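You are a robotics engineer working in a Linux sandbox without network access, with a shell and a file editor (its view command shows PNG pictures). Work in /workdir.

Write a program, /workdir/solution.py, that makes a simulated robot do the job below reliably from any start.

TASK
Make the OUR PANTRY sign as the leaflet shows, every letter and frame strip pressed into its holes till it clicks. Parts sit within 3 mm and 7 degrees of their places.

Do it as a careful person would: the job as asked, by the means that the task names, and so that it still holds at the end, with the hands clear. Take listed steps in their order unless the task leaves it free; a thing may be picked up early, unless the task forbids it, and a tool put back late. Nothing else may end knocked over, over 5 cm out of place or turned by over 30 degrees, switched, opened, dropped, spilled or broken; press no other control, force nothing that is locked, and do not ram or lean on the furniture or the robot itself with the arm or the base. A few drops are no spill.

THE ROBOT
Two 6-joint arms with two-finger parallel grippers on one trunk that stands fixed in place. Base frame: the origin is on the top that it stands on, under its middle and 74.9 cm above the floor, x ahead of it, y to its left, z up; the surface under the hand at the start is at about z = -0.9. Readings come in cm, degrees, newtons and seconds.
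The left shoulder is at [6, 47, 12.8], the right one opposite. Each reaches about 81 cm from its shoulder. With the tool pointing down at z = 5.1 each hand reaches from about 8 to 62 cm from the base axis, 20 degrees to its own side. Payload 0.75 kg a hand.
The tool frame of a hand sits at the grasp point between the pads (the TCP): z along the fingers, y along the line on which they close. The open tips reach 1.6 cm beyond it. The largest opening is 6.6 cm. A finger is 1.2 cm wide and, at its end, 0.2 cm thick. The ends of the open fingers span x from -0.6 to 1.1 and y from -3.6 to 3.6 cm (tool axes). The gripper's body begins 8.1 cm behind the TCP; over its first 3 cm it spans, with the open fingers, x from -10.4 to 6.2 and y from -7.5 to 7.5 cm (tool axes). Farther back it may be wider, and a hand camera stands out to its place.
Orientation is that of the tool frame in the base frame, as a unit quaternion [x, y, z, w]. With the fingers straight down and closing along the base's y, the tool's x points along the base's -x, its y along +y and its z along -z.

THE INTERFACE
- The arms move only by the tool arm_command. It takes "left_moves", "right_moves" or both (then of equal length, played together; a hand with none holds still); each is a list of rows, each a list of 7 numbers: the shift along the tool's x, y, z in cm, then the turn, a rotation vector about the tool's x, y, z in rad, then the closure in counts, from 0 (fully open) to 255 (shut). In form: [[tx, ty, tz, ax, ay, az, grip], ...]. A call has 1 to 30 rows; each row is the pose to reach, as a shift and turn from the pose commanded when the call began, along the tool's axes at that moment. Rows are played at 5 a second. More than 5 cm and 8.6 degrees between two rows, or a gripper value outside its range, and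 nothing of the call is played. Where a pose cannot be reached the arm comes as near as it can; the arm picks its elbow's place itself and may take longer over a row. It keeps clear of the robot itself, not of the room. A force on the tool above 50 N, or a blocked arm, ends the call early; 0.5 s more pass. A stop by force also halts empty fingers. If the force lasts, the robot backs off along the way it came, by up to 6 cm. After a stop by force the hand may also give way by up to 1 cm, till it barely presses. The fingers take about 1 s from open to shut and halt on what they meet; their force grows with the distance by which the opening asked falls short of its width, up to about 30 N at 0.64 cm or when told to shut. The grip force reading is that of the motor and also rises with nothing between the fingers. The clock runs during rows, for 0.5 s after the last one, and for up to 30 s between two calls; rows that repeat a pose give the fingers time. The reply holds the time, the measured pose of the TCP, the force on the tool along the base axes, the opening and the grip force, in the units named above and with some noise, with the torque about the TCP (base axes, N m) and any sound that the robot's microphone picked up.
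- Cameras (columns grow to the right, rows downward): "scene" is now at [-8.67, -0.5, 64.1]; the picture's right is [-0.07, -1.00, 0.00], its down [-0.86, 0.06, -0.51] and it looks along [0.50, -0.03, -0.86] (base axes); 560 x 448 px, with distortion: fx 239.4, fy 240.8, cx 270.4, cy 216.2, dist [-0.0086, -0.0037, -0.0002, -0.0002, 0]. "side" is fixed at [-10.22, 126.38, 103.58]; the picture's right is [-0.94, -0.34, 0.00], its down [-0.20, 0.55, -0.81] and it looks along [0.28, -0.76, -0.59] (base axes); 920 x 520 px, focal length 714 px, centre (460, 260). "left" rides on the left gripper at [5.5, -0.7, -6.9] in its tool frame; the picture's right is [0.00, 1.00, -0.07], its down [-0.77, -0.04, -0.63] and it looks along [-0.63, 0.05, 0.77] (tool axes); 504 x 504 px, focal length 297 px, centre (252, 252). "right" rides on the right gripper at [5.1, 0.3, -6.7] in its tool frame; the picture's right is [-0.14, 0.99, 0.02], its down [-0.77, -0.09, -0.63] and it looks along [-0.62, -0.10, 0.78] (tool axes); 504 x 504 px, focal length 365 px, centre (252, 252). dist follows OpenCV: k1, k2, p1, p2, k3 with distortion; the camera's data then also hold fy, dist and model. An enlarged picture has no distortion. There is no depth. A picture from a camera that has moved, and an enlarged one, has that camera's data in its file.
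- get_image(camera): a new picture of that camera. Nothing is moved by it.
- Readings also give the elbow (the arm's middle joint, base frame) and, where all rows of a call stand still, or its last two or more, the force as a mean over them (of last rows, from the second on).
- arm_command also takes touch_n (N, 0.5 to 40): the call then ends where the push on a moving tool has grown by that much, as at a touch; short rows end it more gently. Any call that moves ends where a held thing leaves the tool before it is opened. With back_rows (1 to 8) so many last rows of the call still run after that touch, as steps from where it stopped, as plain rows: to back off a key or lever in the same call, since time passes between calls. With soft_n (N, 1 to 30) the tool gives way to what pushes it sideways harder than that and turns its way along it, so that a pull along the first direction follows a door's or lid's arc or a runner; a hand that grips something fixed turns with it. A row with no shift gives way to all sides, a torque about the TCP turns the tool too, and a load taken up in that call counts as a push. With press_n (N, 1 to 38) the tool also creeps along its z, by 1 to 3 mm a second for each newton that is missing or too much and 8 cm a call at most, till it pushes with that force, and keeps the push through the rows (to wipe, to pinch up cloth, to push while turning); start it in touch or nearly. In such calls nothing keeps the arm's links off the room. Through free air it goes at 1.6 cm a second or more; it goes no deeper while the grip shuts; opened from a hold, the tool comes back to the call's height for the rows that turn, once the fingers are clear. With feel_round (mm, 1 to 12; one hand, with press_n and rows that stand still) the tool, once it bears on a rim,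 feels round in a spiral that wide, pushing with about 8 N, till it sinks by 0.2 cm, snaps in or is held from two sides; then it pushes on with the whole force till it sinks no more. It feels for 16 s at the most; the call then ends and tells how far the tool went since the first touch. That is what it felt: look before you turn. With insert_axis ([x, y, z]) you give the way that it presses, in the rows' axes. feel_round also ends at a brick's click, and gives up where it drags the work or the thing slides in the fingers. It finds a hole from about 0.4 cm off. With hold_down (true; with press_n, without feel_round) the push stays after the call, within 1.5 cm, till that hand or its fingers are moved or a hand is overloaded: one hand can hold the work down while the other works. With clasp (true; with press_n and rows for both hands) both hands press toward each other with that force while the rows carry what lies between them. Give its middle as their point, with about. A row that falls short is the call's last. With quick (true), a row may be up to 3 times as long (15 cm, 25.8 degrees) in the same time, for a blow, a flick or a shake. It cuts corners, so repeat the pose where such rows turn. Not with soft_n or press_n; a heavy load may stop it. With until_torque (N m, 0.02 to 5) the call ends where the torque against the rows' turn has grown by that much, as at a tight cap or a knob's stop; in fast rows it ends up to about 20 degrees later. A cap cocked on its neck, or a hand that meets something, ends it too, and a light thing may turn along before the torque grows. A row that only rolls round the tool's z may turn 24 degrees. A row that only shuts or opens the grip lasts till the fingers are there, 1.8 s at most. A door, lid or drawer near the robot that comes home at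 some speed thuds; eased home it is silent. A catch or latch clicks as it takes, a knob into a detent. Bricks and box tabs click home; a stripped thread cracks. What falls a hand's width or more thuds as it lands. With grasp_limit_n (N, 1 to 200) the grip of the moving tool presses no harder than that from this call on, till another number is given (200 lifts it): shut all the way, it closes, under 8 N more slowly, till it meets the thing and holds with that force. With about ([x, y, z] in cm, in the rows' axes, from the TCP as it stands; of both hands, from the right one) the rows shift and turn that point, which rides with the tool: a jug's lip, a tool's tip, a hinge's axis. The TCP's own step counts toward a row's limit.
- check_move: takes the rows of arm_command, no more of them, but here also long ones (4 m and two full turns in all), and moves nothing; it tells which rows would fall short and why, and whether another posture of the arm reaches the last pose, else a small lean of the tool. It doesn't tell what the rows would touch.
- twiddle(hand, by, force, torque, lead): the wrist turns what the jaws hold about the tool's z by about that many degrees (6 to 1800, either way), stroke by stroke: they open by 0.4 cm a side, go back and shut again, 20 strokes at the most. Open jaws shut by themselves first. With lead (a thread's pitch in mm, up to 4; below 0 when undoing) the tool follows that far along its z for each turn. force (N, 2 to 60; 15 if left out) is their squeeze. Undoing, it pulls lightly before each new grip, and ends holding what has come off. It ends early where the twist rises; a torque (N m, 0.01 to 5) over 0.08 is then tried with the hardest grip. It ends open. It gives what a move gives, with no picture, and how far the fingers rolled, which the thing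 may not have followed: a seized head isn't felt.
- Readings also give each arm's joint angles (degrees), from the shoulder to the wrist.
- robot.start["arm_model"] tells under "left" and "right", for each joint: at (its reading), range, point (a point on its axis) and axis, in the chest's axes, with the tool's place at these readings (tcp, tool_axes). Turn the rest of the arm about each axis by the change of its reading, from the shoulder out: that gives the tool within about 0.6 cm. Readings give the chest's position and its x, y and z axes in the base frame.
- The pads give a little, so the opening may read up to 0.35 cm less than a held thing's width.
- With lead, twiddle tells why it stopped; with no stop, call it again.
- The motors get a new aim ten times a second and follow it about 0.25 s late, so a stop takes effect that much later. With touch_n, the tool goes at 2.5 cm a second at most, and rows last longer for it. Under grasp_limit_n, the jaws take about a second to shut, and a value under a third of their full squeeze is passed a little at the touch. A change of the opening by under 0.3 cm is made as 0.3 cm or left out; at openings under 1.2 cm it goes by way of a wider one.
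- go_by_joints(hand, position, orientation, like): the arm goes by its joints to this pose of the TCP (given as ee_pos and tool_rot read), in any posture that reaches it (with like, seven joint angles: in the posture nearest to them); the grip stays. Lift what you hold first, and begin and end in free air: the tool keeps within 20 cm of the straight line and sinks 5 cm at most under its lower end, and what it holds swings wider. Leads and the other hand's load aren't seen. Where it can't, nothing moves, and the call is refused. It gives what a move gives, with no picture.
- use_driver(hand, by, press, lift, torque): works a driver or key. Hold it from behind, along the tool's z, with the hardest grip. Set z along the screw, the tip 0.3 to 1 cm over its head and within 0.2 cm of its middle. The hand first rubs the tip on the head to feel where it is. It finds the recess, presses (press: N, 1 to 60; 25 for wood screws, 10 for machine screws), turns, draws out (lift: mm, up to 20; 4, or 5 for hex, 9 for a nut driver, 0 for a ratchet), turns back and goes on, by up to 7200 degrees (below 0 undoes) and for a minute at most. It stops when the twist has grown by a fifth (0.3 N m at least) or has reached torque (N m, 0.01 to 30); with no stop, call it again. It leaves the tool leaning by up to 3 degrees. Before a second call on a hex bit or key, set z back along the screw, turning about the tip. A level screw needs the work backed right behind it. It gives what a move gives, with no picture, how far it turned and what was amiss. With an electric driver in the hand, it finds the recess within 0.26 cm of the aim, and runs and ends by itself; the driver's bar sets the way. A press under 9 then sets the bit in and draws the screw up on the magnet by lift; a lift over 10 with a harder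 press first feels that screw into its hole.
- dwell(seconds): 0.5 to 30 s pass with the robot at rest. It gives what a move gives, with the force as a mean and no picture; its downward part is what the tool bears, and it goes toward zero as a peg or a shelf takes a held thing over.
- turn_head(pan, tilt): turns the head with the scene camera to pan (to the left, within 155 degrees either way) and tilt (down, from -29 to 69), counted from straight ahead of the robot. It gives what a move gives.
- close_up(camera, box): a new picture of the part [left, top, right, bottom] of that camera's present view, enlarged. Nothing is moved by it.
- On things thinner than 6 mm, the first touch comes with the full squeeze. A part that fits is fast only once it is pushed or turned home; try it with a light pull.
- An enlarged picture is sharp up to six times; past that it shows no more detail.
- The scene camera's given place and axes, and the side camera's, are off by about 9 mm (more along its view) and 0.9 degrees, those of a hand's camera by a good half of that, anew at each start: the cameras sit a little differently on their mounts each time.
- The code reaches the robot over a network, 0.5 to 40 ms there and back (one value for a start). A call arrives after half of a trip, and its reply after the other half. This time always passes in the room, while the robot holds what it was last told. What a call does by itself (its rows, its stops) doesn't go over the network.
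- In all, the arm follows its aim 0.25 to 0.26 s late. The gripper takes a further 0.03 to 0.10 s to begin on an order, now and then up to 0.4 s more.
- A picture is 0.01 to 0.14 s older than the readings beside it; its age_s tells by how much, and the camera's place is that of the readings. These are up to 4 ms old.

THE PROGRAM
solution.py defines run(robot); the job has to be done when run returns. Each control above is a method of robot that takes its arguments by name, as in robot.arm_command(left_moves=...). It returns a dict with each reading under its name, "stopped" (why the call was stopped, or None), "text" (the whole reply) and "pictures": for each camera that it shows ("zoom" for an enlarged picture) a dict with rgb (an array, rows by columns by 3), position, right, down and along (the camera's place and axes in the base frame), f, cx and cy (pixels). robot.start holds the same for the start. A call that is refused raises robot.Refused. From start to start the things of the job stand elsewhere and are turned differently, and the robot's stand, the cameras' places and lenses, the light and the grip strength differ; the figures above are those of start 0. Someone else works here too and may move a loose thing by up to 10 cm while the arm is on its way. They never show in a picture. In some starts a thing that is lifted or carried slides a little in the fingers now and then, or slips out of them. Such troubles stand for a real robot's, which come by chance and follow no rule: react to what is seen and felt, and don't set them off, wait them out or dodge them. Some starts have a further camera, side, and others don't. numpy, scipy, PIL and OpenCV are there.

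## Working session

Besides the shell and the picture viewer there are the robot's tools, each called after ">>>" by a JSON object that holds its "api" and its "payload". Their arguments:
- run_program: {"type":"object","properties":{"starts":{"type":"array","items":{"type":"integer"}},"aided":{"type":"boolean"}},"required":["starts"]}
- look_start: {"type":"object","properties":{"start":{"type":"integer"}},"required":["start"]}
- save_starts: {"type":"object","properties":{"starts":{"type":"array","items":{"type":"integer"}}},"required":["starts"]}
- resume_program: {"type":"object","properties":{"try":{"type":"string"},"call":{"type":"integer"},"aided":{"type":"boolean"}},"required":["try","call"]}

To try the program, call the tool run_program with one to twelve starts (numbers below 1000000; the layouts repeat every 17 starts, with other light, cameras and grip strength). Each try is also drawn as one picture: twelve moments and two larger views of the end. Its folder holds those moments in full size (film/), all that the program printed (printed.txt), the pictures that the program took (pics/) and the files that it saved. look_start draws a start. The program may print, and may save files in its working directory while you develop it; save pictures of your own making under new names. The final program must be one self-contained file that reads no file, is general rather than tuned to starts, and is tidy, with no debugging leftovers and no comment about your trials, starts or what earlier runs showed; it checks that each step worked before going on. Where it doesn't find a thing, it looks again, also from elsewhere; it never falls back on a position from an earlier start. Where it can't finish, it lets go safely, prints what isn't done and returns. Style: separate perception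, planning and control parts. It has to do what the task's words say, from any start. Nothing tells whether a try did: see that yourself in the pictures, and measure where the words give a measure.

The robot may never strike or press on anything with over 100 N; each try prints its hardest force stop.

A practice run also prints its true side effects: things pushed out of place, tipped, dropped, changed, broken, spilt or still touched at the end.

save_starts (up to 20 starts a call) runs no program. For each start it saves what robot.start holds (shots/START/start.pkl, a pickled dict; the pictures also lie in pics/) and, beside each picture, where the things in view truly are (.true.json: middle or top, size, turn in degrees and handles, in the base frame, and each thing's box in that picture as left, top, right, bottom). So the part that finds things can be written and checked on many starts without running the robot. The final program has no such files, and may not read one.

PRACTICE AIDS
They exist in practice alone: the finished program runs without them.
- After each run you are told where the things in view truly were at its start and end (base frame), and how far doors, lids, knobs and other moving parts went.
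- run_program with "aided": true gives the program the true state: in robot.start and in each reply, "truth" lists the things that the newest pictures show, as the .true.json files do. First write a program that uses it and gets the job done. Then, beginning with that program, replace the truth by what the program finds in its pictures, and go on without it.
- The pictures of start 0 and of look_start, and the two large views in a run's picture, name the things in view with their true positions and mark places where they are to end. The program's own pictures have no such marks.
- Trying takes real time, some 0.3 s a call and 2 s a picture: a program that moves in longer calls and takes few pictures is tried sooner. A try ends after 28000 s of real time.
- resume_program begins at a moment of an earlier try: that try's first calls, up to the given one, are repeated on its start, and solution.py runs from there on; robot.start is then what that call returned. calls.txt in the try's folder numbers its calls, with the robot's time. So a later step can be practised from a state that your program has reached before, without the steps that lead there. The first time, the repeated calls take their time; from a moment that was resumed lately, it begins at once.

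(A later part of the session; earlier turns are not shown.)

View /workdir/dev/scenes0.png

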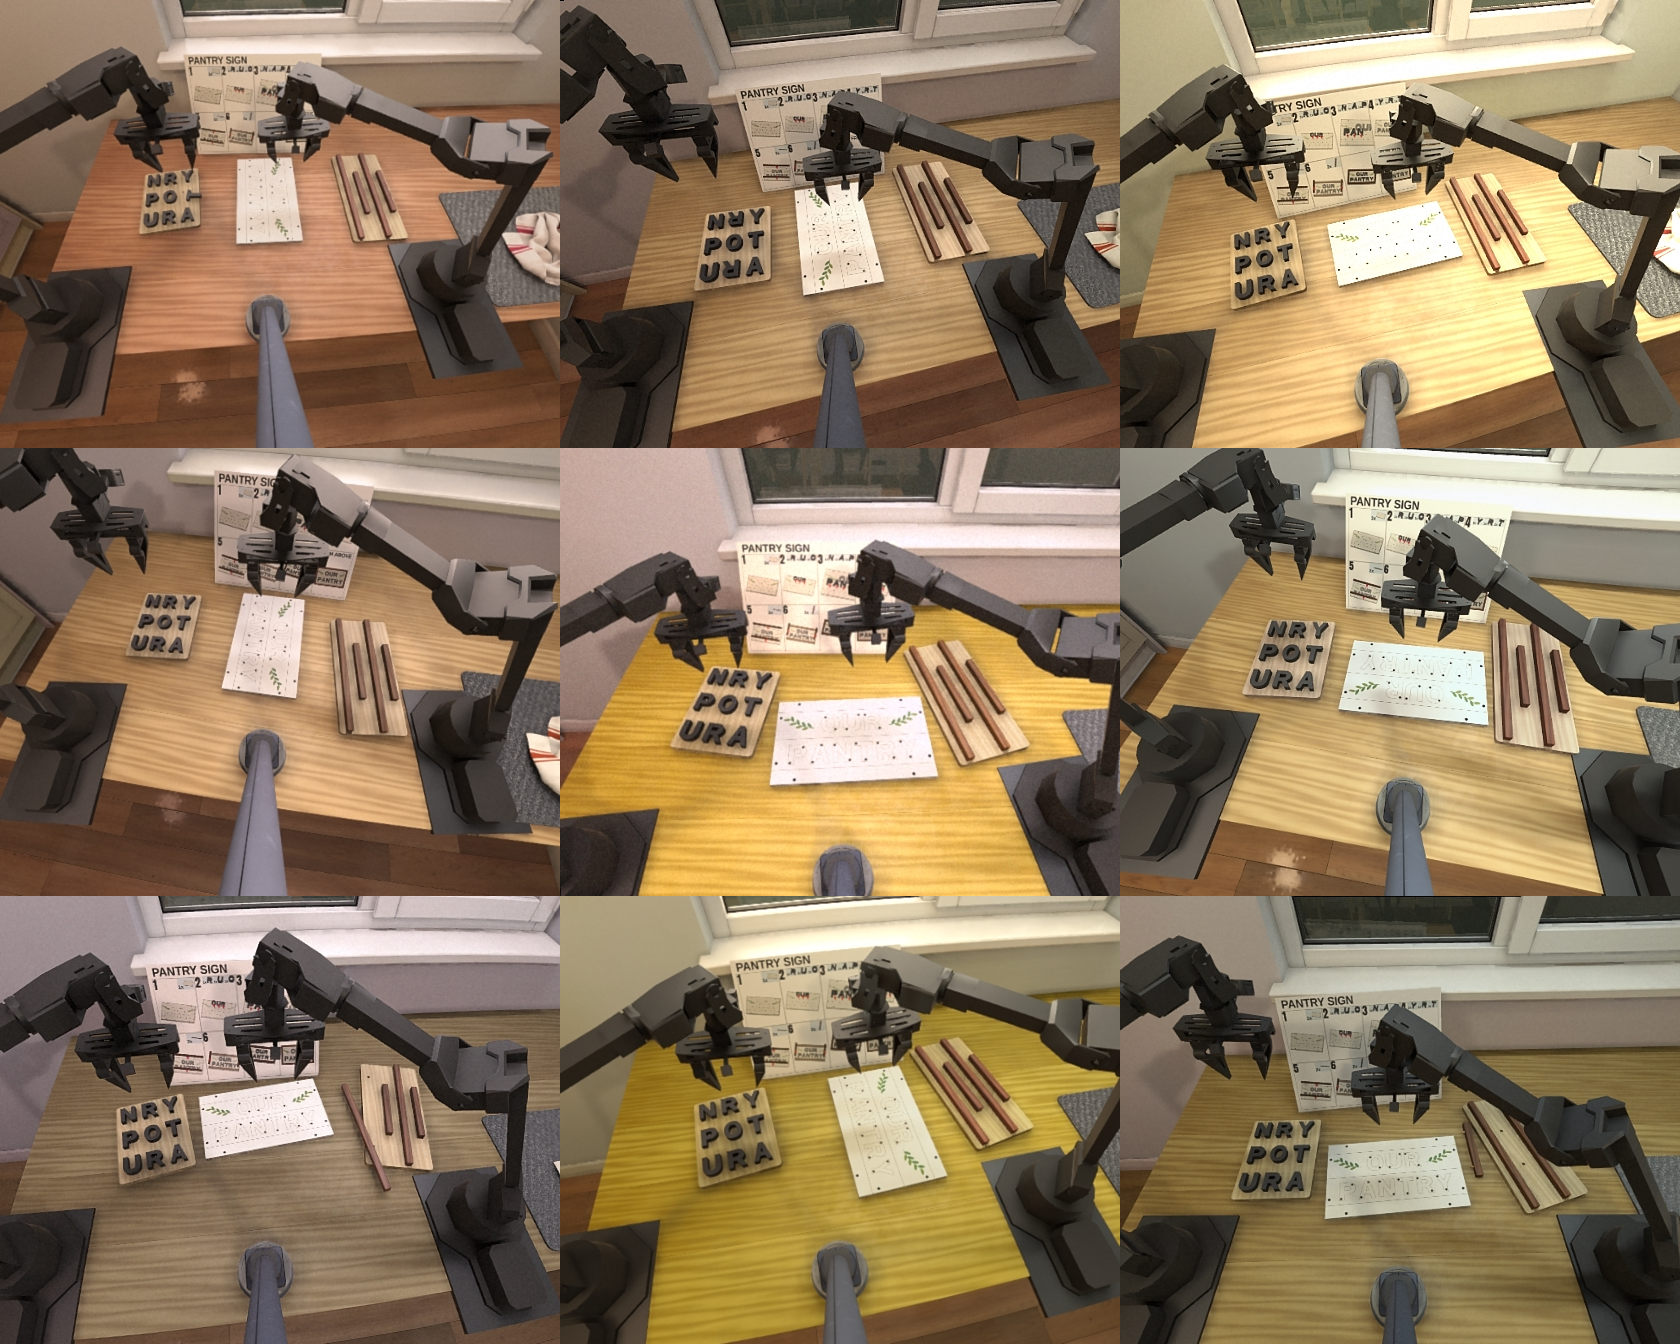

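View /workdir/dev/scenes1.png

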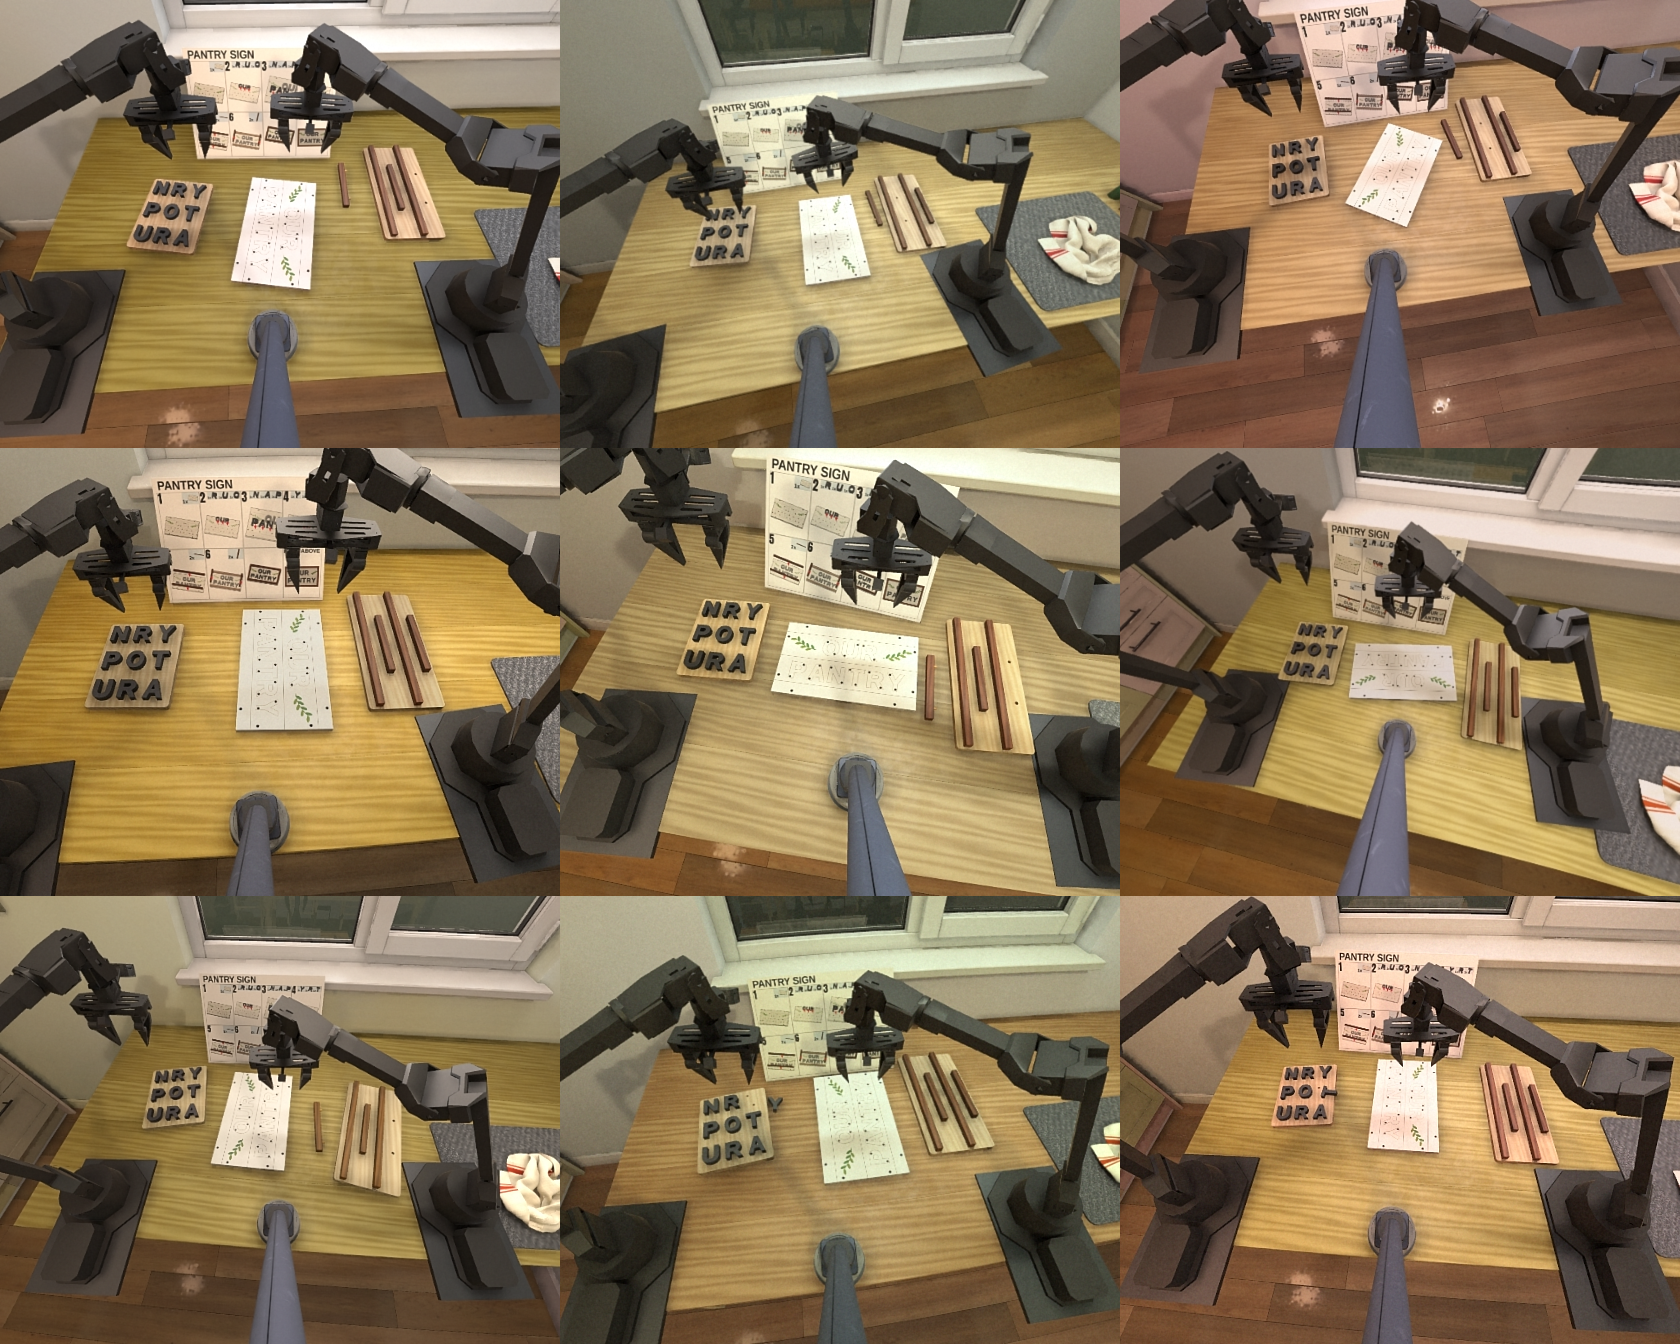

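```bash
cd /workdir; python3 -c "
import json,pickle
for i in range(20):
    d=json.load(open(f'shots/{i}/pics/000_scene.true.json'))
    s=pickle.load(open(f'shots/{i}/start.pkl','rb'))
    print('---',i,list(s['pictures']),s['left_ee_pos'],s['right_ee_pos'],s['head pan, tilt'],[ (c,p['f']) for c,p in s['pictures'].items()], s['arm_model']['left']['point'][0],s['chest position'])
    for t in d['things']:
        if 'letter' in t['name'] and 'board' not in t['name']: continue
        print('  ',t['name'],t['centre'],t['size'],t['yaw'],t['foot_top_z'])
    print('  ',[(t['name'][0],t['centre'][:2],t['yaw']) for t in d['things'] if 'shaped' in t['name']])
"
```

```text
--- 0 ['scene', 'right', 'left', 'side'] [30.52, 17.72, 23.87] [33.83, -9.53, 20.19] [-3.9, 59.7] [('scene', 239.4), ('right', 364.6), ('left', 297.3), ('side', 714.3)] [6.0, 47.0, -4.8] [-0.01, -0.01, 12.78]
   sign board [36.4, -2.7, -0.3] [32.1, 19.1, 1.2] 178.0 [-0.9, 0.4]
   long frame strip [34.8, -28.8, 0.9] [32.1, 1.5, 2.5] 179.0 [-0.3, 2.2]
   long frame strip [34.7, -36.8, 0.9] [32.1, 1.5, 2.5] 179.0 [-0.3, 2.2]
   short frame strip [34.7, -32.8, 0.9] [1.5, 15.9, 2.5] 89.0 [-0.3, 2.2]
   short frame strip [34.6, -40.9, 0.9] [1.5, 15.9, 2.5] -90.0 [-0.3, 2.2]
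   letter board [38.0, 27.7, -0.2] [17.7, 22.4, 1.3] -85.0 [-0.9, 0.5]
   frame board [34.7, -34.8, -0.2] [16.2, 33.0, 1.3] -91.0 [-0.9, 0.5]
   [('o', [38.0, 27.7], 95.0), ('u', [30.1, 32.4], -85.0), ('r', [45.4, 28.3], -85.0), ('p', [37.5, 33.1], -84.0), ('a', [31.0, 21.7], -85.0), ('n', [45.0, 33.7], 95.0), ('t', [38.0, 20.2], -4.0), ('r', [30.6, 27.1], -85.0), ('y', [45.9, 23.0], -85.0)]
--- 1 ['scene', 'right', 'left', 'side'] [27.94, 21.73, 32.67] [28.38, -4.85, 20.37] [-8.0, 58.6] [('scene', 255.4), ('right', 326.8), ('left', 314.7), ('side', 542.4)] [6.0, 47.0, -4.8] [0.01, 0.02, 12.8]
   sign board [32.2, -2.3, -0.1] [35.9, 21.4, 1.4] 2.0 [-0.8, 0.6]
   long frame strip [36.7, -28.4, 1.2] [35.9, 1.7, 2.8] -177.0 [-0.2, 2.6]
   long frame strip [37.2, -37.3, 1.2] [35.9, 1.7, 2.8] -177.0 [-0.2, 2.6]
   short frame strip [36.9, -32.9, 1.2] [1.7, 17.8, 2.8] 93.0 [-0.2, 2.6]
   short frame strip [37.4, -41.8, 1.2] [1.7, 17.8, 2.8] 93.0 [-0.2, 2.6]
   letter board [31.8, 26.4, 0.0] [19.8, 25.1, 1.5] -89.0 [-0.8, 0.7]
   pantry sign leaflet [62.3, -0.9, 12.5] [42.0, 19.3, 26.5] -87.0 [-0.8, 25.7]
   [('o', [31.8, 26.4], 91.0), ('u', [23.3, 32.2], -89.0), ('r', [40.2, 26.9], 91.0), ('p', [31.7, 32.4], -89.0), ('a', [23.6, 20.2], -89.0), ('n', [40.0, 32.5], 91.0), ('t', [31.9, 20.4], -89.0), ('r', [23.5, 26.6], 91.0), ('y', [40.3, 20.5], -89.0)]
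--- 2 ['scene', 'right', 'left', 'side'] [31.62, 15.69, 26.38] [33.62, -10.55, 21.02] [-6.7, 54.8] [('scene', 294.6), ('right', 317.7), ('left', 300.4), ('side', 714.3)] [6.0, 47.0, -4.8] [0.01, 0.0, 12.79]
   sign board [35.2, -7.0, 0.5] [32.3, 19.2, 1.2] -82.0 [-0.1, 1.1]
   long frame strip [38.4, -29.5, 1.7] [32.3, 1.5, 2.5] -174.0 [0.5, 3.0]
   long frame strip [39.2, -37.6, 1.7] [32.3, 1.5, 2.5] -174.0 [0.5, 3.0]
   short frame strip [38.8, -33.6, 1.7] [1.5, 16.0, 2.5] 96.0 [0.5, 3.0]
   short frame strip [39.6, -41.6, 1.7] [1.5, 16.0, 2.5] 96.0 [0.5, 3.0]
   letter board [33.1, 26.2, 0.6] [17.8, 22.6, 1.3] -80.0 [-0.1, 1.2]
   pantry sign leaflet [59.8, 5.3, 13.2] [42.0, 19.3, 26.5] -82.0 [-0.1, 26.4]
   [('o', [33.1, 26.2], 100.0), ('u', [24.8, 30.2], -80.0), ('r', [40.5, 27.5], -80.0), ('p', [32.1, 31.5], -80.0), ('a', [26.7, 19.6], -80.0), ('n', [39.5, 32.9], 100.0), ('t', [34.1, 20.9], -80.0), ('r', [25.7, 24.8], -80.0), ('y', [41.5, 22.3], -80.0)]
--- 3 ['scene', 'right', 'left', 'side'] [31.12, 27.99, 26.39] [28.63, -3.29, 23.6] [1.5, 62.7] [('scene', 254.9), ('right', 340.8), ('left', 326.1), ('side', 600.8)] [6.0, 47.0, -4.8] [0.01, 0.02, 12.79]
   sign board [30.7, -0.6, 0.1] [32.2, 19.2, 1.2] 173.0 [-0.5, 0.8]
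   long frame strip [21.4, -20.9, 1.3] [32.2, 1.5, 2.5] 179.0 [0.1, 2.6]
   long frame strip [21.2, -28.9, 1.3] [32.2, 1.5, 2.5] 179.0 [0.1, 2.6]
   short frame strip [21.3, -24.9, 1.3] [1.5, 16.0, 2.5] 89.0 [0.1, 2.6]
   short frame strip [21.1, -33.0, 1.3] [1.5, 16.0, 2.5] 89.0 [0.1, 2.6]
   letter board [35.6, 29.3, 0.2] [17.7, 22.5, 1.3] -92.0 [-0.5, 0.9]
   pantry sign leaflet [59.0, -5.5, 12.8] [42.0, 19.3, 26.5] -99.0 [-0.5, 26.0]
   [('o', [35.7, 29.3], -92.0), ('u', [28.4, 35.0], -92.0), ('r', [43.1, 28.9], -92.0), ('p', [35.8, 34.7], -93.0), ('a', [27.9, 24.2], -92.0), ('n', [43.3, 34.4], 88.0), ('t', [35.4, 23.9], -92.0), ('r', [28.2, 29.6], -92.0), ('y', [42.9, 23.6], -92.0)]
--- 4 ['scene', 'right', 'left', 'side'] [36.45, 20.23, 20.9] [34.23, -8.62, 20.81] [-7.9, 49.4] [('scene', 313.8), ('right', 371.1), ('left', 333.0), ('side', 714.3)] [6.0, 47.0, -4.8] [-0.02, -0.01, 12.81]
   sign board [28.2, -5.1, 0.3] [35.7, 21.2, 1.4] -94.0 [-0.4, 1.0]
   long frame strip [36.3, -27.7, 1.7] [35.7, 1.7, 2.8] -172.0 [0.3, 3.0]
   long frame strip [37.5, -36.5, 1.7] [35.7, 1.7, 2.8] -172.0 [0.3, 3.0]
   short frame strip [36.9, -32.1, 1.7] [1.7, 17.7, 2.8] 98.0 [0.3, 3.0]
   short frame strip [38.1, -41.0, 1.7] [1.7, 17.7, 2.8] 98.0 [0.3, 3.0]
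   letter board [40.2, 24.4, 0.4] [19.6, 25.0, 1.5] -104.0 [-0.4, 1.1]
   frame board [37.2, -34.3, 0.4] [18.1, 36.6, 1.5] -82.0 [-0.4, 1.1]
   [('o', [40.2, 24.4], -104.0), ('u', [33.6, 32.2], -104.0), ('r', [48.2, 22.4], -104.0), ('p', [41.6, 30.2], -104.0), ('a', [30.8, 20.6], -104.0), ('n', [49.7, 28.3], 76.0), ('t', [38.8, 18.7], -104.0), ('r', [32.2, 26.4], -104.0), ('y', [46.9, 16.7], -104.0)]
--- 5 ['scene', 'right', 'left', 'side'] [40.32, 29.46, 23.76] [28.9, -0.57, 20.59] [6.0, 57.8] [('scene', 289.1), ('right', 364.9), ('left', 303.7), ('side', 714.3)] [6.0, 47.0, -4.8] [-0.0, -0.01, 12.8]
   sign board [30.2, -0.5, 0.2] [35.5, 21.1, 1.4] 90.0 [-0.5, 0.9]
   long frame strip [33.9, -22.8, 1.5] [35.5, 1.7, 2.7] 177.0 [0.2, 2.9]
   long frame strip [33.4, -31.7, 1.5] [35.5, 1.7, 2.7] 177.0 [0.2, 2.9]
   short frame strip [33.7, -27.3, 1.5] [1.7, 17.6, 2.7] 87.0 [0.2, 2.9]
   short frame strip [33.2, -36.1, 1.5] [1.7, 17.6, 2.7] 87.0 [0.2, 2.9]
   letter board [33.8, 32.9, 0.3] [19.6, 24.8, 1.5] -87.0 [-0.5, 1.0]
   pantry sign leaflet [62.2, 0.9, 12.8] [42.0, 19.3, 26.5] -92.0 [-0.5, 26.1]
   [('o', [33.9, 32.9], 93.0), ('u', [25.3, 38.4], -87.0), ('r', [42.1, 33.4], -87.0), ('p', [33.5, 38.9], -87.0), ('a', [25.9, 26.5], -87.0), ('n', [41.7, 39.4], 93.0), ('t', [34.2, 27.0], -87.0), ('r', [25.6, 32.4], -87.0), ('y', [42.4, 27.5], -87.0)]
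--- 6 ['scene', 'right', 'left', 'side'] [30.38, 18.02, 23.97] [28.51, -4.38, 25.93] [-7.0, 57.6] [('scene', 305.5), ('right', 339.0), ('left', 332.6), ('side', 528.8)] [6.0, 47.0, -4.8] [0.01, 0.0, 12.81]
   sign board [37.3, -3.0, 0.0] [31.8, 19.0, 1.2] -84.0 [-0.6, 0.6]
   long frame strip [29.1, -27.1, 1.1] [31.8, 1.5, 2.5] -176.0 [-0.9, 3.2]
   long frame strip [34.5, -39.0, 1.2] [31.8, 1.5, 2.5] 168.0 [-0.1, 2.4]
   short frame strip [35.4, -35.1, 1.2] [1.5, 15.8, 2.5] 78.0 [-0.1, 2.4]
   short frame strip [33.7, -42.9, 1.2] [1.5, 15.8, 2.5] 78.0 [-0.1, 2.4]
   letter board [34.0, 24.7, 0.0] [17.5, 22.3, 1.3] -79.0 [-0.6, 0.7]
   pantry sign leaflet [59.9, 1.2, 12.6] [42.0, 19.3, 26.5] -91.0 [-0.6, 25.9]
   [('o', [34.0, 24.7], 100.0), ('u', [25.7, 28.5], -79.0), ('r', [41.3, 26.1], -79.0), ('p', [33.0, 30.0], -79.0), ('a', [27.8, 18.1], -79.0), ('n', [40.2, 31.4], 101.0), ('t', [35.1, 19.6], -79.0), ('r', [26.8, 23.3], -79.0), ('y', [42.3, 21.0], -79.0)]
--- 7 ['scene', 'right', 'left', 'side'] [32.69, 13.03, 21.06] [32.53, -13.37, 21.06] [-10.7, 56.7] [('scene', 307.9), ('right', 310.6), ('left', 310.8), ('side', 521.6)] [6.0, 47.0, -4.8] [-0.01, -0.0, 12.81]
   sign board [31.3, -15.8, 0.5] [34.2, 20.4, 1.3] -177.0 [-0.1, 1.2]
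   long frame strip [37.1, -35.2, 1.8] [34.2, 1.6, 2.6] -169.0 [0.5, 3.1]
   long frame strip [38.7, -43.6, 1.8] [34.2, 1.6, 2.6] -169.0 [0.5, 3.1]
   short frame strip [37.9, -39.4, 1.8] [1.6, 17.0, 2.6] 101.0 [0.5, 3.1]
   short frame strip [39.5, -47.8, 1.8] [1.6, 17.0, 2.6] 101.0 [0.5, 3.1]
   letter board [35.1, 20.0, 0.6] [18.8, 23.9, 1.4] -82.0 [-0.1, 1.3]
   pantry sign leaflet [61.2, -6.4, 13.1] [42.0, 19.3, 26.5] -91.0 [-0.1, 26.4]
   [('o', [35.1, 20.0], 98.0), ('u', [26.5, 24.6], -82.0), ('r', [43.0, 21.0], -83.0), ('p', [34.3, 25.7], -83.0), ('a', [28.0, 13.3], -82.0), ('n', [42.2, 26.7], 98.0), ('t', [35.9, 14.3], -82.0), ('r', [27.2, 18.9], -83.0), ('y', [43.7, 15.4], -82.0)]
--- 8 ['scene', 'right', 'left', 'side'] [34.97, 28.77, 26.78] [28.88, 0.59, 20.35] [0.4, 53.4] [('scene', 298.0), ('right', 297.3), ('left', 324.3), ('side', 503.2)] [6.0, 47.0, -4.8] [0.01, -0.01, 12.8]
   sign board [27.0, 0.8, 0.0] [33.3, 19.8, 1.3] -85.0 [-0.7, 0.6]
   long frame strip [33.5, -25.9, 1.2] [33.3, 1.6, 2.6] -162.0 [-0.1, 2.5]
   long frame strip [36.1, -33.8, 1.2] [33.3, 1.6, 2.6] -162.0 [-0.1, 2.5]
   short frame strip [34.6, -19.1, 0.1] [1.6, 16.5, 2.6] 94.0 [-0.7, 0.9]
   short frame strip [37.4, -37.8, 1.2] [1.6, 16.5, 2.6] 108.0 [-0.1, 2.5]
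   letter board [32.1, 30.2, 0.0] [18.3, 23.3, 1.4] -88.0 [-0.7, 0.7]
   pantry sign leaflet [59.6, 9.0, 12.6] [42.0, 19.3, 26.5] -83.0 [-0.7, 25.8]
   [('o', [32.2, 30.2], 92.0), ('u', [24.2, 35.5], -88.0), ('r', [39.9, 30.4], -88.0), ('p', [31.9, 35.8], -89.0), ('a', [24.6, 24.4], -88.0), ('n', [39.7, 36.0], 92.0), ('t', [32.3, 24.7], -88.0), ('r', [24.4, 29.9], -88.0), ('y', [40.0, 24.9], -88.0)]
--- 9 ['scene', 'right', 'left', 'side'] [31.37, 16.25, 25.18] [34.33, -8.21, 23.34] [-2.3, 58.4] [('scene', 279.6), ('right', 300.7), ('left', 344.3), ('side', 714.3)] [6.0, 47.0, -4.8] [-0.01, 0.0, 12.8]
   sign board [27.6, -2.0, -0.2] [32.1, 19.1, 1.2] 172.0 [-0.8, 0.5]
   long frame strip [39.5, -32.4, 1.0] [32.1, 1.5, 2.5] 180.0 [-0.2, 2.3]
   long frame strip [39.5, -40.5, 1.0] [32.1, 1.5, 2.5] 180.0 [-0.2, 2.3]
   short frame strip [39.5, -36.5, 1.0] [1.5, 15.9, 2.5] 90.0 [-0.2, 2.3]
   short frame strip [41.8, -22.4, 0.0] [1.5, 15.9, 2.5] -93.0 [-0.8, 0.7]
   letter board [32.7, 26.9, -0.1] [17.7, 22.4, 1.3] -98.0 [-0.8, 0.6]
   pantry sign leaflet [62.7, 1.5, 12.5] [42.0, 19.3, 26.5] -91.0 [-0.8, 25.7]
   [('o', [32.7, 26.9], 82.0), ('u', [26.1, 33.2], -98.0), ('r', [40.0, 25.7], -98.0), ('p', [33.4, 32.2], -99.0), ('a', [24.5, 22.6], -98.0), ('n', [40.8, 31.0], 81.0), ('t', [31.9, 21.6], -98.0), ('r', [25.3, 27.9], -98.0), ('y', [39.3, 20.5], -98.0)]
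--- 10 ['scene', 'right', 'left', 'side'] [32.33, 13.9, 20.97] [33.24, -11.73, 20.97] [-16.3, 54.3] [('scene', 236.1), ('right', 360.3), ('left', 330.1), ('side', 714.3)] [6.0, 47.0, -4.8] [0.02, 0.01, 12.8]
   sign board [31.1, -11.8, 0.4] [31.4, 18.7, 1.2] 173.0 [-0.2, 1.0]
   long frame strip [34.9, -34.1, 1.6] [31.4, 1.5, 2.4] 172.0 [0.4, 2.8]
   long frame strip [33.8, -41.9, 1.6] [31.4, 1.5, 2.4] 172.0 [0.4, 2.8]
   short frame strip [38.0, -28.8, 0.6] [1.5, 15.6, 2.4] 86.0 [-0.2, 1.3]
   short frame strip [33.3, -45.8, 1.6] [1.5, 15.6, 2.4] 82.0 [0.4, 2.8]
   letter board [40.7, 20.8, 0.5] [17.3, 21.9, 1.3] -100.0 [-0.2, 1.1]
   frame board [34.1, -40.0, 0.5] [15.9, 32.2, 1.3] -98.0 [-0.2, 1.1]
   [('o', [40.7, 20.8], -100.0), ('u', [34.5, 27.3], -100.0), ('r', [47.9, 19.4], -101.0), ('p', [41.7, 26.0], -101.0), ('a', [32.6, 17.0], -101.0), ('n', [48.9, 24.7], 79.0), ('t', [39.8, 15.7], -100.0), ('r', [33.5, 22.1], -101.0), ('y', [46.9, 14.3], -100.0)]
--- 11 ['scene', 'right', 'left', 'side'] [37.12, 18.89, 20.93] [33.5, -10.96, 20.88] [-6.8, 67.6] [('scene', 238.3), ('right', 366.4), ('left', 315.1), ('side', 714.3)] [6.0, 47.0, -4.8] [0.03, -0.01, 12.79]
   sign board [29.2, -6.6, 0.3] [31.3, 18.6, 1.2] -30.0 [-0.3, 1.0]
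   long frame strip [38.4, -32.8, 1.5] [31.3, 1.5, 2.4] -179.0 [0.3, 2.7]
   long frame strip [38.6, -40.6, 1.5] [31.3, 1.5, 2.4] -179.0 [0.3, 2.7]
   short frame strip [39.0, -25.9, 0.5] [1.5, 15.5, 2.4] -82.0 [-0.3, 1.2]
   short frame strip [38.7, -44.5, 1.5] [1.5, 15.5, 2.4] 91.0 [0.3, 2.7]
   letter board [33.6, 23.1, 0.4] [17.2, 21.9, 1.3] -85.0 [-0.3, 1.0]
   pantry sign leaflet [60.1, -5.5, 13.0] [42.0, 19.3, 26.5] -86.0 [-0.3, 26.3]
   [('o', [33.7, 23.1], 95.0), ('u', [26.0, 27.7], -85.0), ('r', [40.9, 23.6], -85.0), ('p', [33.2, 28.3], -86.0), ('a', [26.8, 17.3], -85.0), ('n', [40.5, 28.9], 94.0), ('t', [34.1, 17.9], -84.0), ('r', [26.4, 22.5], -86.0), ('y', [41.3, 18.5], -85.0)]
--- 12 ['scene', 'right', 'left', 'side'] [37.87, 17.35, 20.64] [32.16, -14.57, 26.88] [-7.3, 58.2] [('scene', 323.3), ('right', 362.7), ('left', 311.8), ('side', 601.5)] [6.0, 47.0, -4.8] [0.0, 0.01, 12.8]
   sign board [34.5, -9.4, 0.1] [34.3, 20.4, 1.3] 173.0 [-0.6, 0.8]
   long frame strip [36.7, -30.5, 1.4] [34.3, 1.6, 2.7] 174.0 [0.1, 2.7]
   long frame strip [35.8, -39.0, 1.4] [34.3, 1.6, 2.7] 174.0 [0.1, 2.7]
   short frame strip [36.3, -34.8, 1.4] [1.6, 17.0, 2.7] 84.0 [0.1, 2.7]
   short frame strip [35.3, -43.3, 1.4] [1.6, 17.0, 2.7] 84.0 [0.1, 2.7]
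   letter board [39.2, 24.9, 0.2] [18.9, 24.0, 1.4] -98.0 [-0.6, 0.9]
   frame board [36.0, -36.9, 0.2] [17.4, 35.2, 1.4] -96.0 [-0.6, 0.9]
   [('o', [39.2, 24.9], 82.0), ('u', [32.0, 31.6], -97.0), ('r', [47.0, 23.8], -98.0), ('p', [39.9, 30.6], -98.0), ('a', [30.5, 20.3], -98.0), ('n', [47.8, 29.6], 82.0), ('t', [38.4, 19.2], -98.0), ('r', [31.2, 25.9], -98.0), ('y', [46.3, 18.2], -98.0)]
--- 13 ['scene', 'right', 'left', 'side'] [30.55, 28.52, 27.1] [28.8, -1.7, 20.81] [3.4, 62.2] [('scene', 312.7), ('right', 316.4), ('left', 301.4), ('side', 714.3)] [6.0, 47.0, -4.8] [0.0, -0.0, 12.79]
   sign board [26.3, 3.0, 0.5] [31.9, 19.0, 1.2] -95.0 [-0.2, 1.1]
   long frame strip [24.0, -22.7, 1.6] [31.9, 1.5, 2.5] 179.0 [0.4, 2.9]
   long frame strip [23.9, -30.7, 1.6] [31.9, 1.5, 2.5] 179.0 [0.4, 2.9]
   short frame strip [23.9, -26.7, 1.6] [1.5, 15.8, 2.5] 89.0 [0.4, 2.9]
   short frame strip [21.7, -16.0, 0.6] [1.5, 15.8, 2.5] -94.0 [-0.2, 1.4]
   letter board [31.7, 33.0, 0.5] [17.5, 22.3, 1.3] -91.0 [-0.2, 1.2]
   pantry sign leaflet [53.5, 4.0, 13.1] [42.0, 19.3, 26.5] -103.0 [-0.2, 26.4]
   [('o', [31.7, 33.0], 89.0), ('u', [24.4, 38.5], -91.0), ('r', [39.1, 32.8], -92.0), ('p', [31.8, 38.3], -92.0), ('a', [24.2, 27.9], -91.0), ('n', [39.2, 38.2], 88.0), ('t', [31.6, 27.7], -91.0), ('r', [24.3, 33.2], -92.0), ('y', [38.9, 27.5], -91.0)]
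--- 14 ['scene', 'right', 'left', 'side'] [30.51, 28.67, 28.04] [28.86, 0.22, 20.34] [6.0, 63.8] [('scene', 219.0), ('right', 360.8), ('left', 327.4), ('side', 589.3)] [6.0, 47.0, -4.8] [0.01, -0.01, 12.8]
   sign board [21.9, 0.1, 0.0] [33.2, 19.7, 1.3] 94.0 [-0.7, 0.6]
   long frame strip [19.3, -22.3, 1.2] [33.2, 1.6, 2.6] 173.0 [-0.1, 2.5]
   long frame strip [18.3, -30.5, 1.2] [33.2, 1.6, 2.6] 173.0 [-0.1, 2.5]
   short frame strip [18.8, -26.4, 1.2] [1.6, 16.5, 2.6] 83.0 [-0.1, 2.5]
   short frame strip [17.8, -34.6, 1.2] [1.6, 16.5, 2.6] 83.0 [-0.1, 2.5]
   pantry sign leaflet [49.3, 6.4, 12.6] [42.0, 19.3, 26.5] -96.0 [-0.7, 25.8]
   letter board [26.1, 30.6, 0.0] [18.3, 23.2, 1.4] -91.0 [-0.7, 0.7]
   [('o', [26.1, 30.6], 89.0), ('u', [18.5, 36.3], -91.0), ('r', [33.8, 30.5], -91.0), ('p', [26.1, 36.2], -91.0), ('a', [18.3, 25.2], -91.0), ('n', [33.9, 36.1], 89.0), ('t', [26.0, 25.1], -91.0), ('r', [18.4, 30.7], -91.0), ('y', [33.7, 25.0], -91.0)]
--- 15 ['scene', 'right', 'left', 'side'] [36.42, 35.79, 27.95] [28.83, -1.26, 20.22] [1.0, 57.4] [('scene', 232.3), ('right', 311.3), ('left', 364.5), ('side', 714.3)] [6.0, 47.0, -4.8] [-0.01, 0.0, 12.8]
   sign board [32.7, 7.6, -0.2] [36.0, 21.4, 1.4] -5.0 [-0.9, 0.5]
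   long frame strip [28.6, -22.4, 1.1] [36.0, 1.7, 2.8] 164.0 [-0.3, 2.5]
   long frame strip [26.2, -31.1, 1.1] [36.0, 1.7, 2.8] 164.0 [-0.3, 2.5]
   short frame strip [27.4, -26.7, 1.1] [1.7, 17.9, 2.8] 74.0 [-0.3, 2.5]
   short frame strip [29.0, -12.8, -0.1] [1.7, 17.9, 2.8] -92.0 [-0.9, 0.8]
   letter board [40.8, 35.8, -0.2] [19.8, 25.2, 1.5] -82.0 [-0.9, 0.6]
   frame board [26.8, -28.9, -0.2] [18.2, 36.9, 1.5] -106.0 [-0.9, 0.6]
   [('o', [40.8, 35.8], 98.0), ('u', [31.7, 40.6], -82.0), ('r', [49.1, 37.0], -82.0), ('p', [39.9, 41.8], -82.0), ('a', [33.4, 28.7], -82.0), ('n', [48.2, 43.0], 98.0), ('t', [41.7, 29.9], -82.0), ('r', [32.5, 34.6], -82.0), ('y', [49.9, 31.1], -82.0)]
--- 16 ['scene', 'right', 'left', 'side'] [30.44, 17.91, 26.76] [34.19, -8.6, 20.43] [-5.4, 55.9] [('scene', 280.1), ('right', 320.6), ('left', 300.9), ('side', 601.0)] [6.0, 47.0, -4.8] [0.0, -0.01, 12.8]
   sign board [36.3, -8.0, 0.0] [36.1, 21.5, 1.4] 2.0 [-0.7, 0.7]
   long frame strip [41.7, -27.8, 1.3] [36.1, 1.7, 2.8] -178.0 [-0.1, 2.7]
   long frame strip [42.0, -36.9, 1.3] [36.1, 1.7, 2.8] -178.0 [-0.1, 2.7]
   short frame strip [41.8, -32.4, 1.3] [1.7, 17.9, 2.8] 92.0 [-0.1, 2.7]
   short frame strip [42.1, -41.4, 1.3] [1.7, 17.9, 2.8] 92.0 [-0.1, 2.7]
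   letter board [37.4, 26.6, 0.0] [19.9, 25.3, 1.5] -81.0 [-0.7, 0.8]
   pantry sign leaflet [65.4, -1.8, 12.5] [42.0, 19.3, 26.5] -88.0 [-0.7, 25.8]
   [('o', [37.4, 26.6], 99.0), ('u', [28.1, 31.2], -81.0), ('r', [45.6, 27.9], -81.0), ('p', [36.4, 32.6], -81.0), ('a', [30.1, 19.3], -81.0), ('n', [44.7, 34.0], 99.0), ('t', [38.4, 20.7], -81.0), ('r', [29.1, 25.2], -81.0), ('y', [44.0, 15.3], -89.0)]
--- 17 ['scene', 'right', 'left', 'side'] [30.26, 18.27, 29.76] [34.7, -5.78, 20.14] [2.1, 58.0] [('scene', 258.3), ('right', 368.3), ('left', 343.0), ('side', 714.3)] [6.0, 47.0, -4.8] [0.01, 0.0, 12.8]
   sign board [36.4, -2.7, -0.3] [32.1, 19.1, 1.2] 178.0 [-0.9, 0.4]
   long frame strip [34.8, -28.8, 0.9] [32.1, 1.5, 2.5] 179.0 [-0.3, 2.2]
   long frame strip [34.7, -36.8, 0.9] [32.1, 1.5, 2.5] 179.0 [-0.3, 2.2]
   short frame strip [34.7, -32.8, 0.9] [1.5, 15.9, 2.5] 89.0 [-0.3, 2.2]
   short frame strip [34.6, -40.9, 0.9] [1.5, 15.9, 2.5] -90.0 [-0.3, 2.2]
   letter board [38.0, 27.7, -0.2] [17.7, 22.4, 1.3] -85.0 [-0.9, 0.5]
   pantry sign leaflet [65.6, -1.1, 12.4] [42.0, 19.3, 26.5] -93.0 [-0.9, 25.7]
   [('o', [38.0, 27.7], 95.0), ('u', [30.1, 32.4], -85.0), ('r', [45.4, 28.3], -85.0), ('p', [37.5, 33.1], -84.0), ('a', [31.0, 21.7], -85.0), ('n', [45.0, 33.7], 95.0), ('t', [38.0, 20.2], -4.0), ('r', [30.6, 27.1], -85.0), ('y', [45.9, 23.0], -85.0)]
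--- 18 ['scene', 'right', 'left', 'side'] [35.43, 22.04, 23.94] [34.87, -5.04, 20.32] [-10.0, 51.3] [('scene', 269.5), ('right', 318.9), ('left', 350.0), ('side', 714.3)] [6.0, 47.0, -4.8] [0.01, -0.01, 12.81]
   sign board [32.2, -2.3, -0.1] [35.9, 21.4, 1.4] 2.0 [-0.8, 0.6]
   long frame strip [36.7, -28.4, 1.2] [35.9, 1.7, 2.8] -177.0 [-0.2, 2.6]
   long frame strip [37.2, -37.3, 1.2] [35.9, 1.7, 2.8] -177.0 [-0.2, 2.6]
   short frame strip [36.9, -32.9, 1.2] [1.7, 17.8, 2.8] 93.0 [-0.2, 2.6]
   short frame strip [37.4, -41.8, 1.2] [1.7, 17.8, 2.8] 93.0 [-0.2, 2.6]
   letter board [31.8, 26.4, 0.0] [19.8, 25.1, 1.5] -89.0 [-0.8, 0.7]
   pantry sign leaflet [62.3, -0.9, 12.5] [42.0, 19.3, 26.5] -87.0 [-0.8, 25.7]
   [('o', [31.8, 26.4], 91.0), ('u', [23.3, 32.2], -89.0), ('r', [40.2, 26.9], 91.0), ('p', [31.7, 32.4], -89.0), ('a', [23.6, 20.2], -89.0), ('n', [40.0, 32.5], 91.0), ('t', [31.9, 20.4], -89.0), ('r', [23.5, 26.6], 91.0), ('y', [40.3, 20.5], -89.0)]
--- 19 ['scene', 'right', 'left', 'side'] [31.33, 16.27, 24.4] [33.42, -11.1, 21.02] [-7.5, 52.2] [('scene', 305.5), ('right', 326.3), ('left', 311.3), ('side', 691.2)] [6.0, 47.0, -4.8] [-0.0, -0.0, 12.81]
   sign board [35.2, -7.0, 0.5] [32.3, 19.2, 1.2] -82.0 [-0.1, 1.1]
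   long frame strip [38.4, -29.5, 1.7] [32.3, 1.5, 2.5] -174.0 [0.5, 3.0]
   long frame strip [39.2, -37.6, 1.7] [32.3, 1.5, 2.5] -174.0 [0.5, 3.0]
   short frame strip [38.8, -33.6, 1.7] [1.5, 16.0, 2.5] 96.0 [0.5, 3.0]
   short frame strip [39.6, -41.6, 1.7] [1.5, 16.0, 2.5] 96.0 [0.5, 3.0]
   letter board [33.1, 26.2, 0.6] [17.8, 22.6, 1.3] -80.0 [-0.1, 1.2]
   frame board [39.0, -35.6, 0.6] [16.3, 33.1, 1.3] -84.0 [-0.1, 1.2]
   [('o', [33.1, 26.2], 100.0), ('u', [24.8, 30.2], -80.0), ('r', [40.5, 27.5], -80.0), ('p', [32.1, 31.5], -80.0), ('a', [26.7, 19.6], -80.0), ('n', [39.5, 32.9], 100.0), ('t', [34.1, 21.0], -80.0), ('r', [25.7, 24.8], -80.0), ('y', [41.5, 22.3], -80.0)]
```

```bash
cd /workdir; python3 -c "
import json,pickle
for i in range(20):
    d=json.load(open(f'shots/{i}/pics/000_scene.true.json'))
    for t in d['things']:
        if t['tilt']!=0 or set(t)-{'name','centre','size','yaw','tilt','foot_top_z','box'}: print(i,t)
"
cat > solution.py <<'EOF'
import numpy as np, pickle
from scipy.spatial.transform import Rotation as R
def run(robot):
    s=robot.start
    print([m for m in dir(robot) if not m.startswith('_')])
    print(s.get('truth'))
    q=[0,1,0,0]
    r=robot.go_by_joints(hand='left',position=[25,45,25],orientation=q); print(r['text'], list(r.keys()), list(r['pictures']))
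    r=robot.go_by_joints(hand='right',position=[25,-45,25],orientation=q); print(r['text'])
    r=robot.get_image(camera='scene'); print(r['text']); print(r.get('truth'))
    tr=r['truth']
    if isinstance(tr,dict): tr=tr.get('things',tr)
    for t in tr:
        if t['name'] in('pantry sign leaflet','sign board','letter board','frame board'):
            b=t['box']; b=[b[0]-4,b[1]-4,b[2]+4,b[3]+4]
            r=robot.close_up(camera='scene',box=b); print(t['name'],r['text'])
            p=r['pictures']['zoom']; print({k:(v.shape if k=='rgb' else v) for k,v in p.items()})
            if 'leaflet' in t['name']:
                mx=(b[0]+b[2])//2; my=(b[1]+b[3])//2
                for bb in ([b[0],b[1],mx+3,my+3],[mx-3,b[1],b[2],my+3],[b[0],my-3,mx+3,b[3]],[mx-3,my-3,b[2],b[3]]):
                    robot.close_up(camera='scene',box=bb)
    r=robot.arm_command(left_moves=[[0,0,1,0,0,0,0]]); print(r['text'],list(r.keys()),list(r['pictures']))
    r=robot.check_move(left_moves=[[0,0,1,0,0,0,0],[-80,0,0,0,0,0,0]]); print(r['text'],list(r.keys()))
    r=robot.dwell(seconds=0.5); print(r['text'],list(r.keys()))
EOF
```

```text
6 {'name': 'long frame strip', 'centre': [29.1, -27.1, 1.1], 'size': [31.8, 1.5, 2.5], 'yaw': -176.0, 'tilt': 9, 'foot_top_z': [-0.9, 3.2], 'box': [341, 187, 392, 297]}
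8 {'name': 'short frame strip', 'centre': [34.6, -19.1, 0.1], 'size': [1.6, 16.5, 2.6], 'yaw': 94.0, 'tilt': 90, 'foot_top_z': [-0.7, 0.9], 'box': [341, 226, 363, 282]}
9 {'name': 'short frame strip', 'centre': [41.8, -22.4, 0.0], 'size': [1.5, 15.9, 2.5], 'yaw': -93.0, 'tilt': 90, 'foot_top_z': [-0.8, 0.7], 'box': [337, 162, 351, 208]}
10 {'name': 'short frame strip', 'centre': [38.0, -28.8, 0.6], 'size': [1.5, 15.6, 2.4], 'yaw': 86.0, 'tilt': 90, 'foot_top_z': [-0.2, 1.3], 'box': [305, 190, 323, 227]}
11 {'name': 'short frame strip', 'centre': [39.0, -25.9, 0.5], 'size': [1.5, 15.5, 2.4], 'yaw': -82.0, 'tilt': 90, 'foot_top_z': [-0.3, 1.2], 'box': [320, 119, 343, 160]}
13 {'name': 'short frame strip', 'centre': [21.7, -16.0, 0.6], 'size': [1.5, 15.8, 2.5], 'yaw': -94.0, 'tilt': 90, 'foot_top_z': [-0.2, 1.4], 'box': [364, 206, 377, 273]}
15 {'name': 'short frame strip', 'centre': [29.0, -12.8, -0.1], 'size': [1.7, 17.9, 2.8], 'yaw': -92.0, 'tilt': 90, 'foot_top_z': [-0.9, 0.8], 'box': [314, 206, 325, 256]}
16 {'name': 'y-shaped letter', 'centre': [44.0, 15.3, 0.3], 'size': [4.4, 5.0, 2.4], 'yaw': -89.0, 'tilt': 14, 'foot_top_z': [-1.6, 2.2], 'box': [208, 201, 223, 218]}
```

>>> {"api": "run_program", "payload": {"starts": [9], "aided": true}}

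```text
start 9: the program crashed; ended at 4 s after 3 calls; force stops 0; side effects: none; picture: runs/002_start9/film.png
truly, at the start (base frame, cm): sign board middle [27.6, -2.0, -0.2], turned 172.0 degrees; o-shaped letter middle [32.7, 26.9, 0.8], turned 82.0 degrees; u-shaped letter middle [26.1, 33.2, 0.8], turned -98.0 degrees; r-shaped letter middle [40.0, 25.7, 0.8], turned -98.0 degrees; p-shaped letter middle [33.4, 32.2, 0.8], turned -99.0 degrees; a-shaped letter middle [24.5, 22.6, 0.8], turned -98.0 degrees; n-shaped letter middle [40.8, 31.0, 0.8], turned 81.0 degrees; t-shaped letter middle [31.9, 21.6, 0.8], turned -98.0 degrees; r-shaped letter middle [25.3, 27.9, 0.8], turned -98.0 degrees; y-shaped letter middle [39.3, 20.5, 0.8], turned -98.0 degrees; long frame strip middle [39.5, -32.4, 1.0], turned 180.0 degrees; long frame strip middle [39.5, -40.5, 1.0], turned 180.0 degrees; short frame strip middle [39.5, -36.5, 1.0], turned 90.0 degrees; short frame strip middle [41.8, -22.4, 0.0], turned -93.0 degrees; letter board middle [32.7, 26.9, -0.1], turned -98.0 degrees; pantry sign leaflet middle [62.7, 1.5, 12.5], turned -91.0 degrees
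truly, at the end (base frame, cm): sign board middle [27.6, -2.0, -0.2], turned 172.0 degrees; o-shaped letter middle [32.7, 26.9, 0.8], turned 82.0 degrees; u-shaped letter middle [26.1, 33.2, 0.8], turned -98.0 degrees; r-shaped letter middle [40.0, 25.7, 0.8], turned -98.0 degrees; p-shaped letter middle [33.4, 32.2, 0.8], turned -99.0 degrees; a-shaped letter middle [24.5, 22.6, 0.8], turned -98.0 degrees; n-shaped letter middle [40.8, 31.0, 0.8], turned 81.0 degrees; t-shaped letter middle [31.9, 21.6, 0.8], turned -98.0 degrees; r-shaped letter middle [25.3, 27.9, 0.8], turned -98.0 degrees; y-shaped letter middle [39.3, 20.5, 0.8], turned -98.0 degrees; long frame strip middle [39.5, -32.4, 1.0], turned 180.0 degrees; long frame strip middle [39.5, -40.5, 1.0], turned 180.0 degrees; short frame strip middle [39.5, -36.5, 1.0], turned 90.0 degrees; short frame strip middle [41.8, -22.4, 0.0], turned -93.0 degrees; frame board middle [39.5, -38.5, -0.1], turned -90.0 degrees; letter board middle [32.7, 26.9, -0.1], turned -98.0 degrees
 -2.0, -0.2], 'size': [32.1, 19.1, 1.2], 'yaw': 172.0, 'tilt': 0, 'foot_top_z': [-0.8, 0.5]}, {'name': 'o-shaped letter', 'centre': [32.7, 26.9, 0.8], 'size': [3.9, 4.4, 2.1], 'yaw': 82.0, 'tilt': 0, 'foot_top_z': [-0.2, 1.9]}, {'name': 'u-shaped letter', 'centre': [26.1, 33.2, 0.8], 'size': [3.9, 4.5, 2.1], 'yaw': -98.0, 'tilt': 0, 'foot_top_z': [-0.2, 1.9]}, {'name': 'r-shaped letter', 'centre': [40.0, 25.7, 0.8], 'size': [3.9, 4.5, 2.1], 'yaw': -98.0, 'tilt': 0, 'foot_top_z': [-0.2, 1.9]}, {'name': 'p-shaped letter', 'centre': [33.4, 32.2, 0.8], 'size': [3.7, 4.4, 2.1], 'yaw': -99.0, 'tilt': 0, 'foot_top_z': [-0.2, 1.9]}, {'name': 'a-shaped letter', 'centre': [24.5, 22.6, 0.8], 'size': [3.9, 4.5, 2.1], 'yaw': -98.0, 'tilt': 0, 'foot_top_z':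 [-0.2, 1.9]}, {'name': 'n-shaped letter', 'centre': [40.8, 31.0, 0.8], 'size': [3.7, 4.5, 2.1], 'yaw': 81.0, 'tilt': 0, 'foot_top_z': [-0.2, 1.9]}, {'name': 't-shaped letter', 'centre': [31.9, 21.6, 0.8], 'size': [3.9, 4.5, 2.1], 'yaw': -98.0, 'tilt': 0, 'foot_top_z': [-0.2, 1.9]}, {'name': 'r-shaped letter', 'centre': [25.3, 27.9, 0.8], 'size': [3.9, 4.5, 2.1], 'yaw': -98.0, 'tilt': 0, 'foot_top_z': [-0.2, 1.9]}, {'name': 'y-shaped letter', 'centre': [39.3, 20.5, 0.8], 'size': [3.9, 4.5, 2.1], 'yaw': -98.0, 'tilt': 0, 'foot_top_z': [-0.2, 1.9]}, {'name': 'long frame strip', 'centre': [39.5, -32.4, 1.0], 'size': [32.1, 1.5, 2.5], 'yaw': 180.0, 'tilt': 0, 'foot_top_z': [-0.2, 2.3]}, {'name': 'long frame strip', 'centre': [39.5, -40.5, 1.0], 'size': [32.1, 1.5, 2.5], 'yaw': 180.0, 'tilt': 0, 'foot_top_z': [-0.2, 2.3]}, {'name': 'short frame strip', 'centre': [39.5, -36.5, 1.0], 'size': [1.5, 15.9, 2.5], 'yaw': 90.0, 'tilt': 0, 'foot_top_z': [-0.2, 2.3]}, {'name': 'short frame strip', 'centre': [41.8, -22.4, 0.0], 'size': [1.5, 15.9, 2.5], 'yaw': -93.0, 'tilt': 90, 'foot_top_z': [-0.8, 0.7]}, {'name': 'frame board', 'centre': [39.5, -38.5, -0.1], 'size': [16.2, 32.9, 1.3], 'yaw': -90.0, 'tilt': 0, 'foot_top_z': [-0.8, 0.5]}, {'name': 'letter board', 'centre': [32.7, 26.9, -0.1], 'size': [17.7, 22.4, 1.3], 'yaw': -98.0, 'tilt': 0, 'foot_top_z': [-0.8, 0.6]}]
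Traceback (most recent call last):
  File "solution.py", line 15, in run
    b=t['box']; b=[b[0]-4,b[1]-4,b[2]+4,b[3]+4]
      ~^^^^^^^
KeyError: 'box'
```

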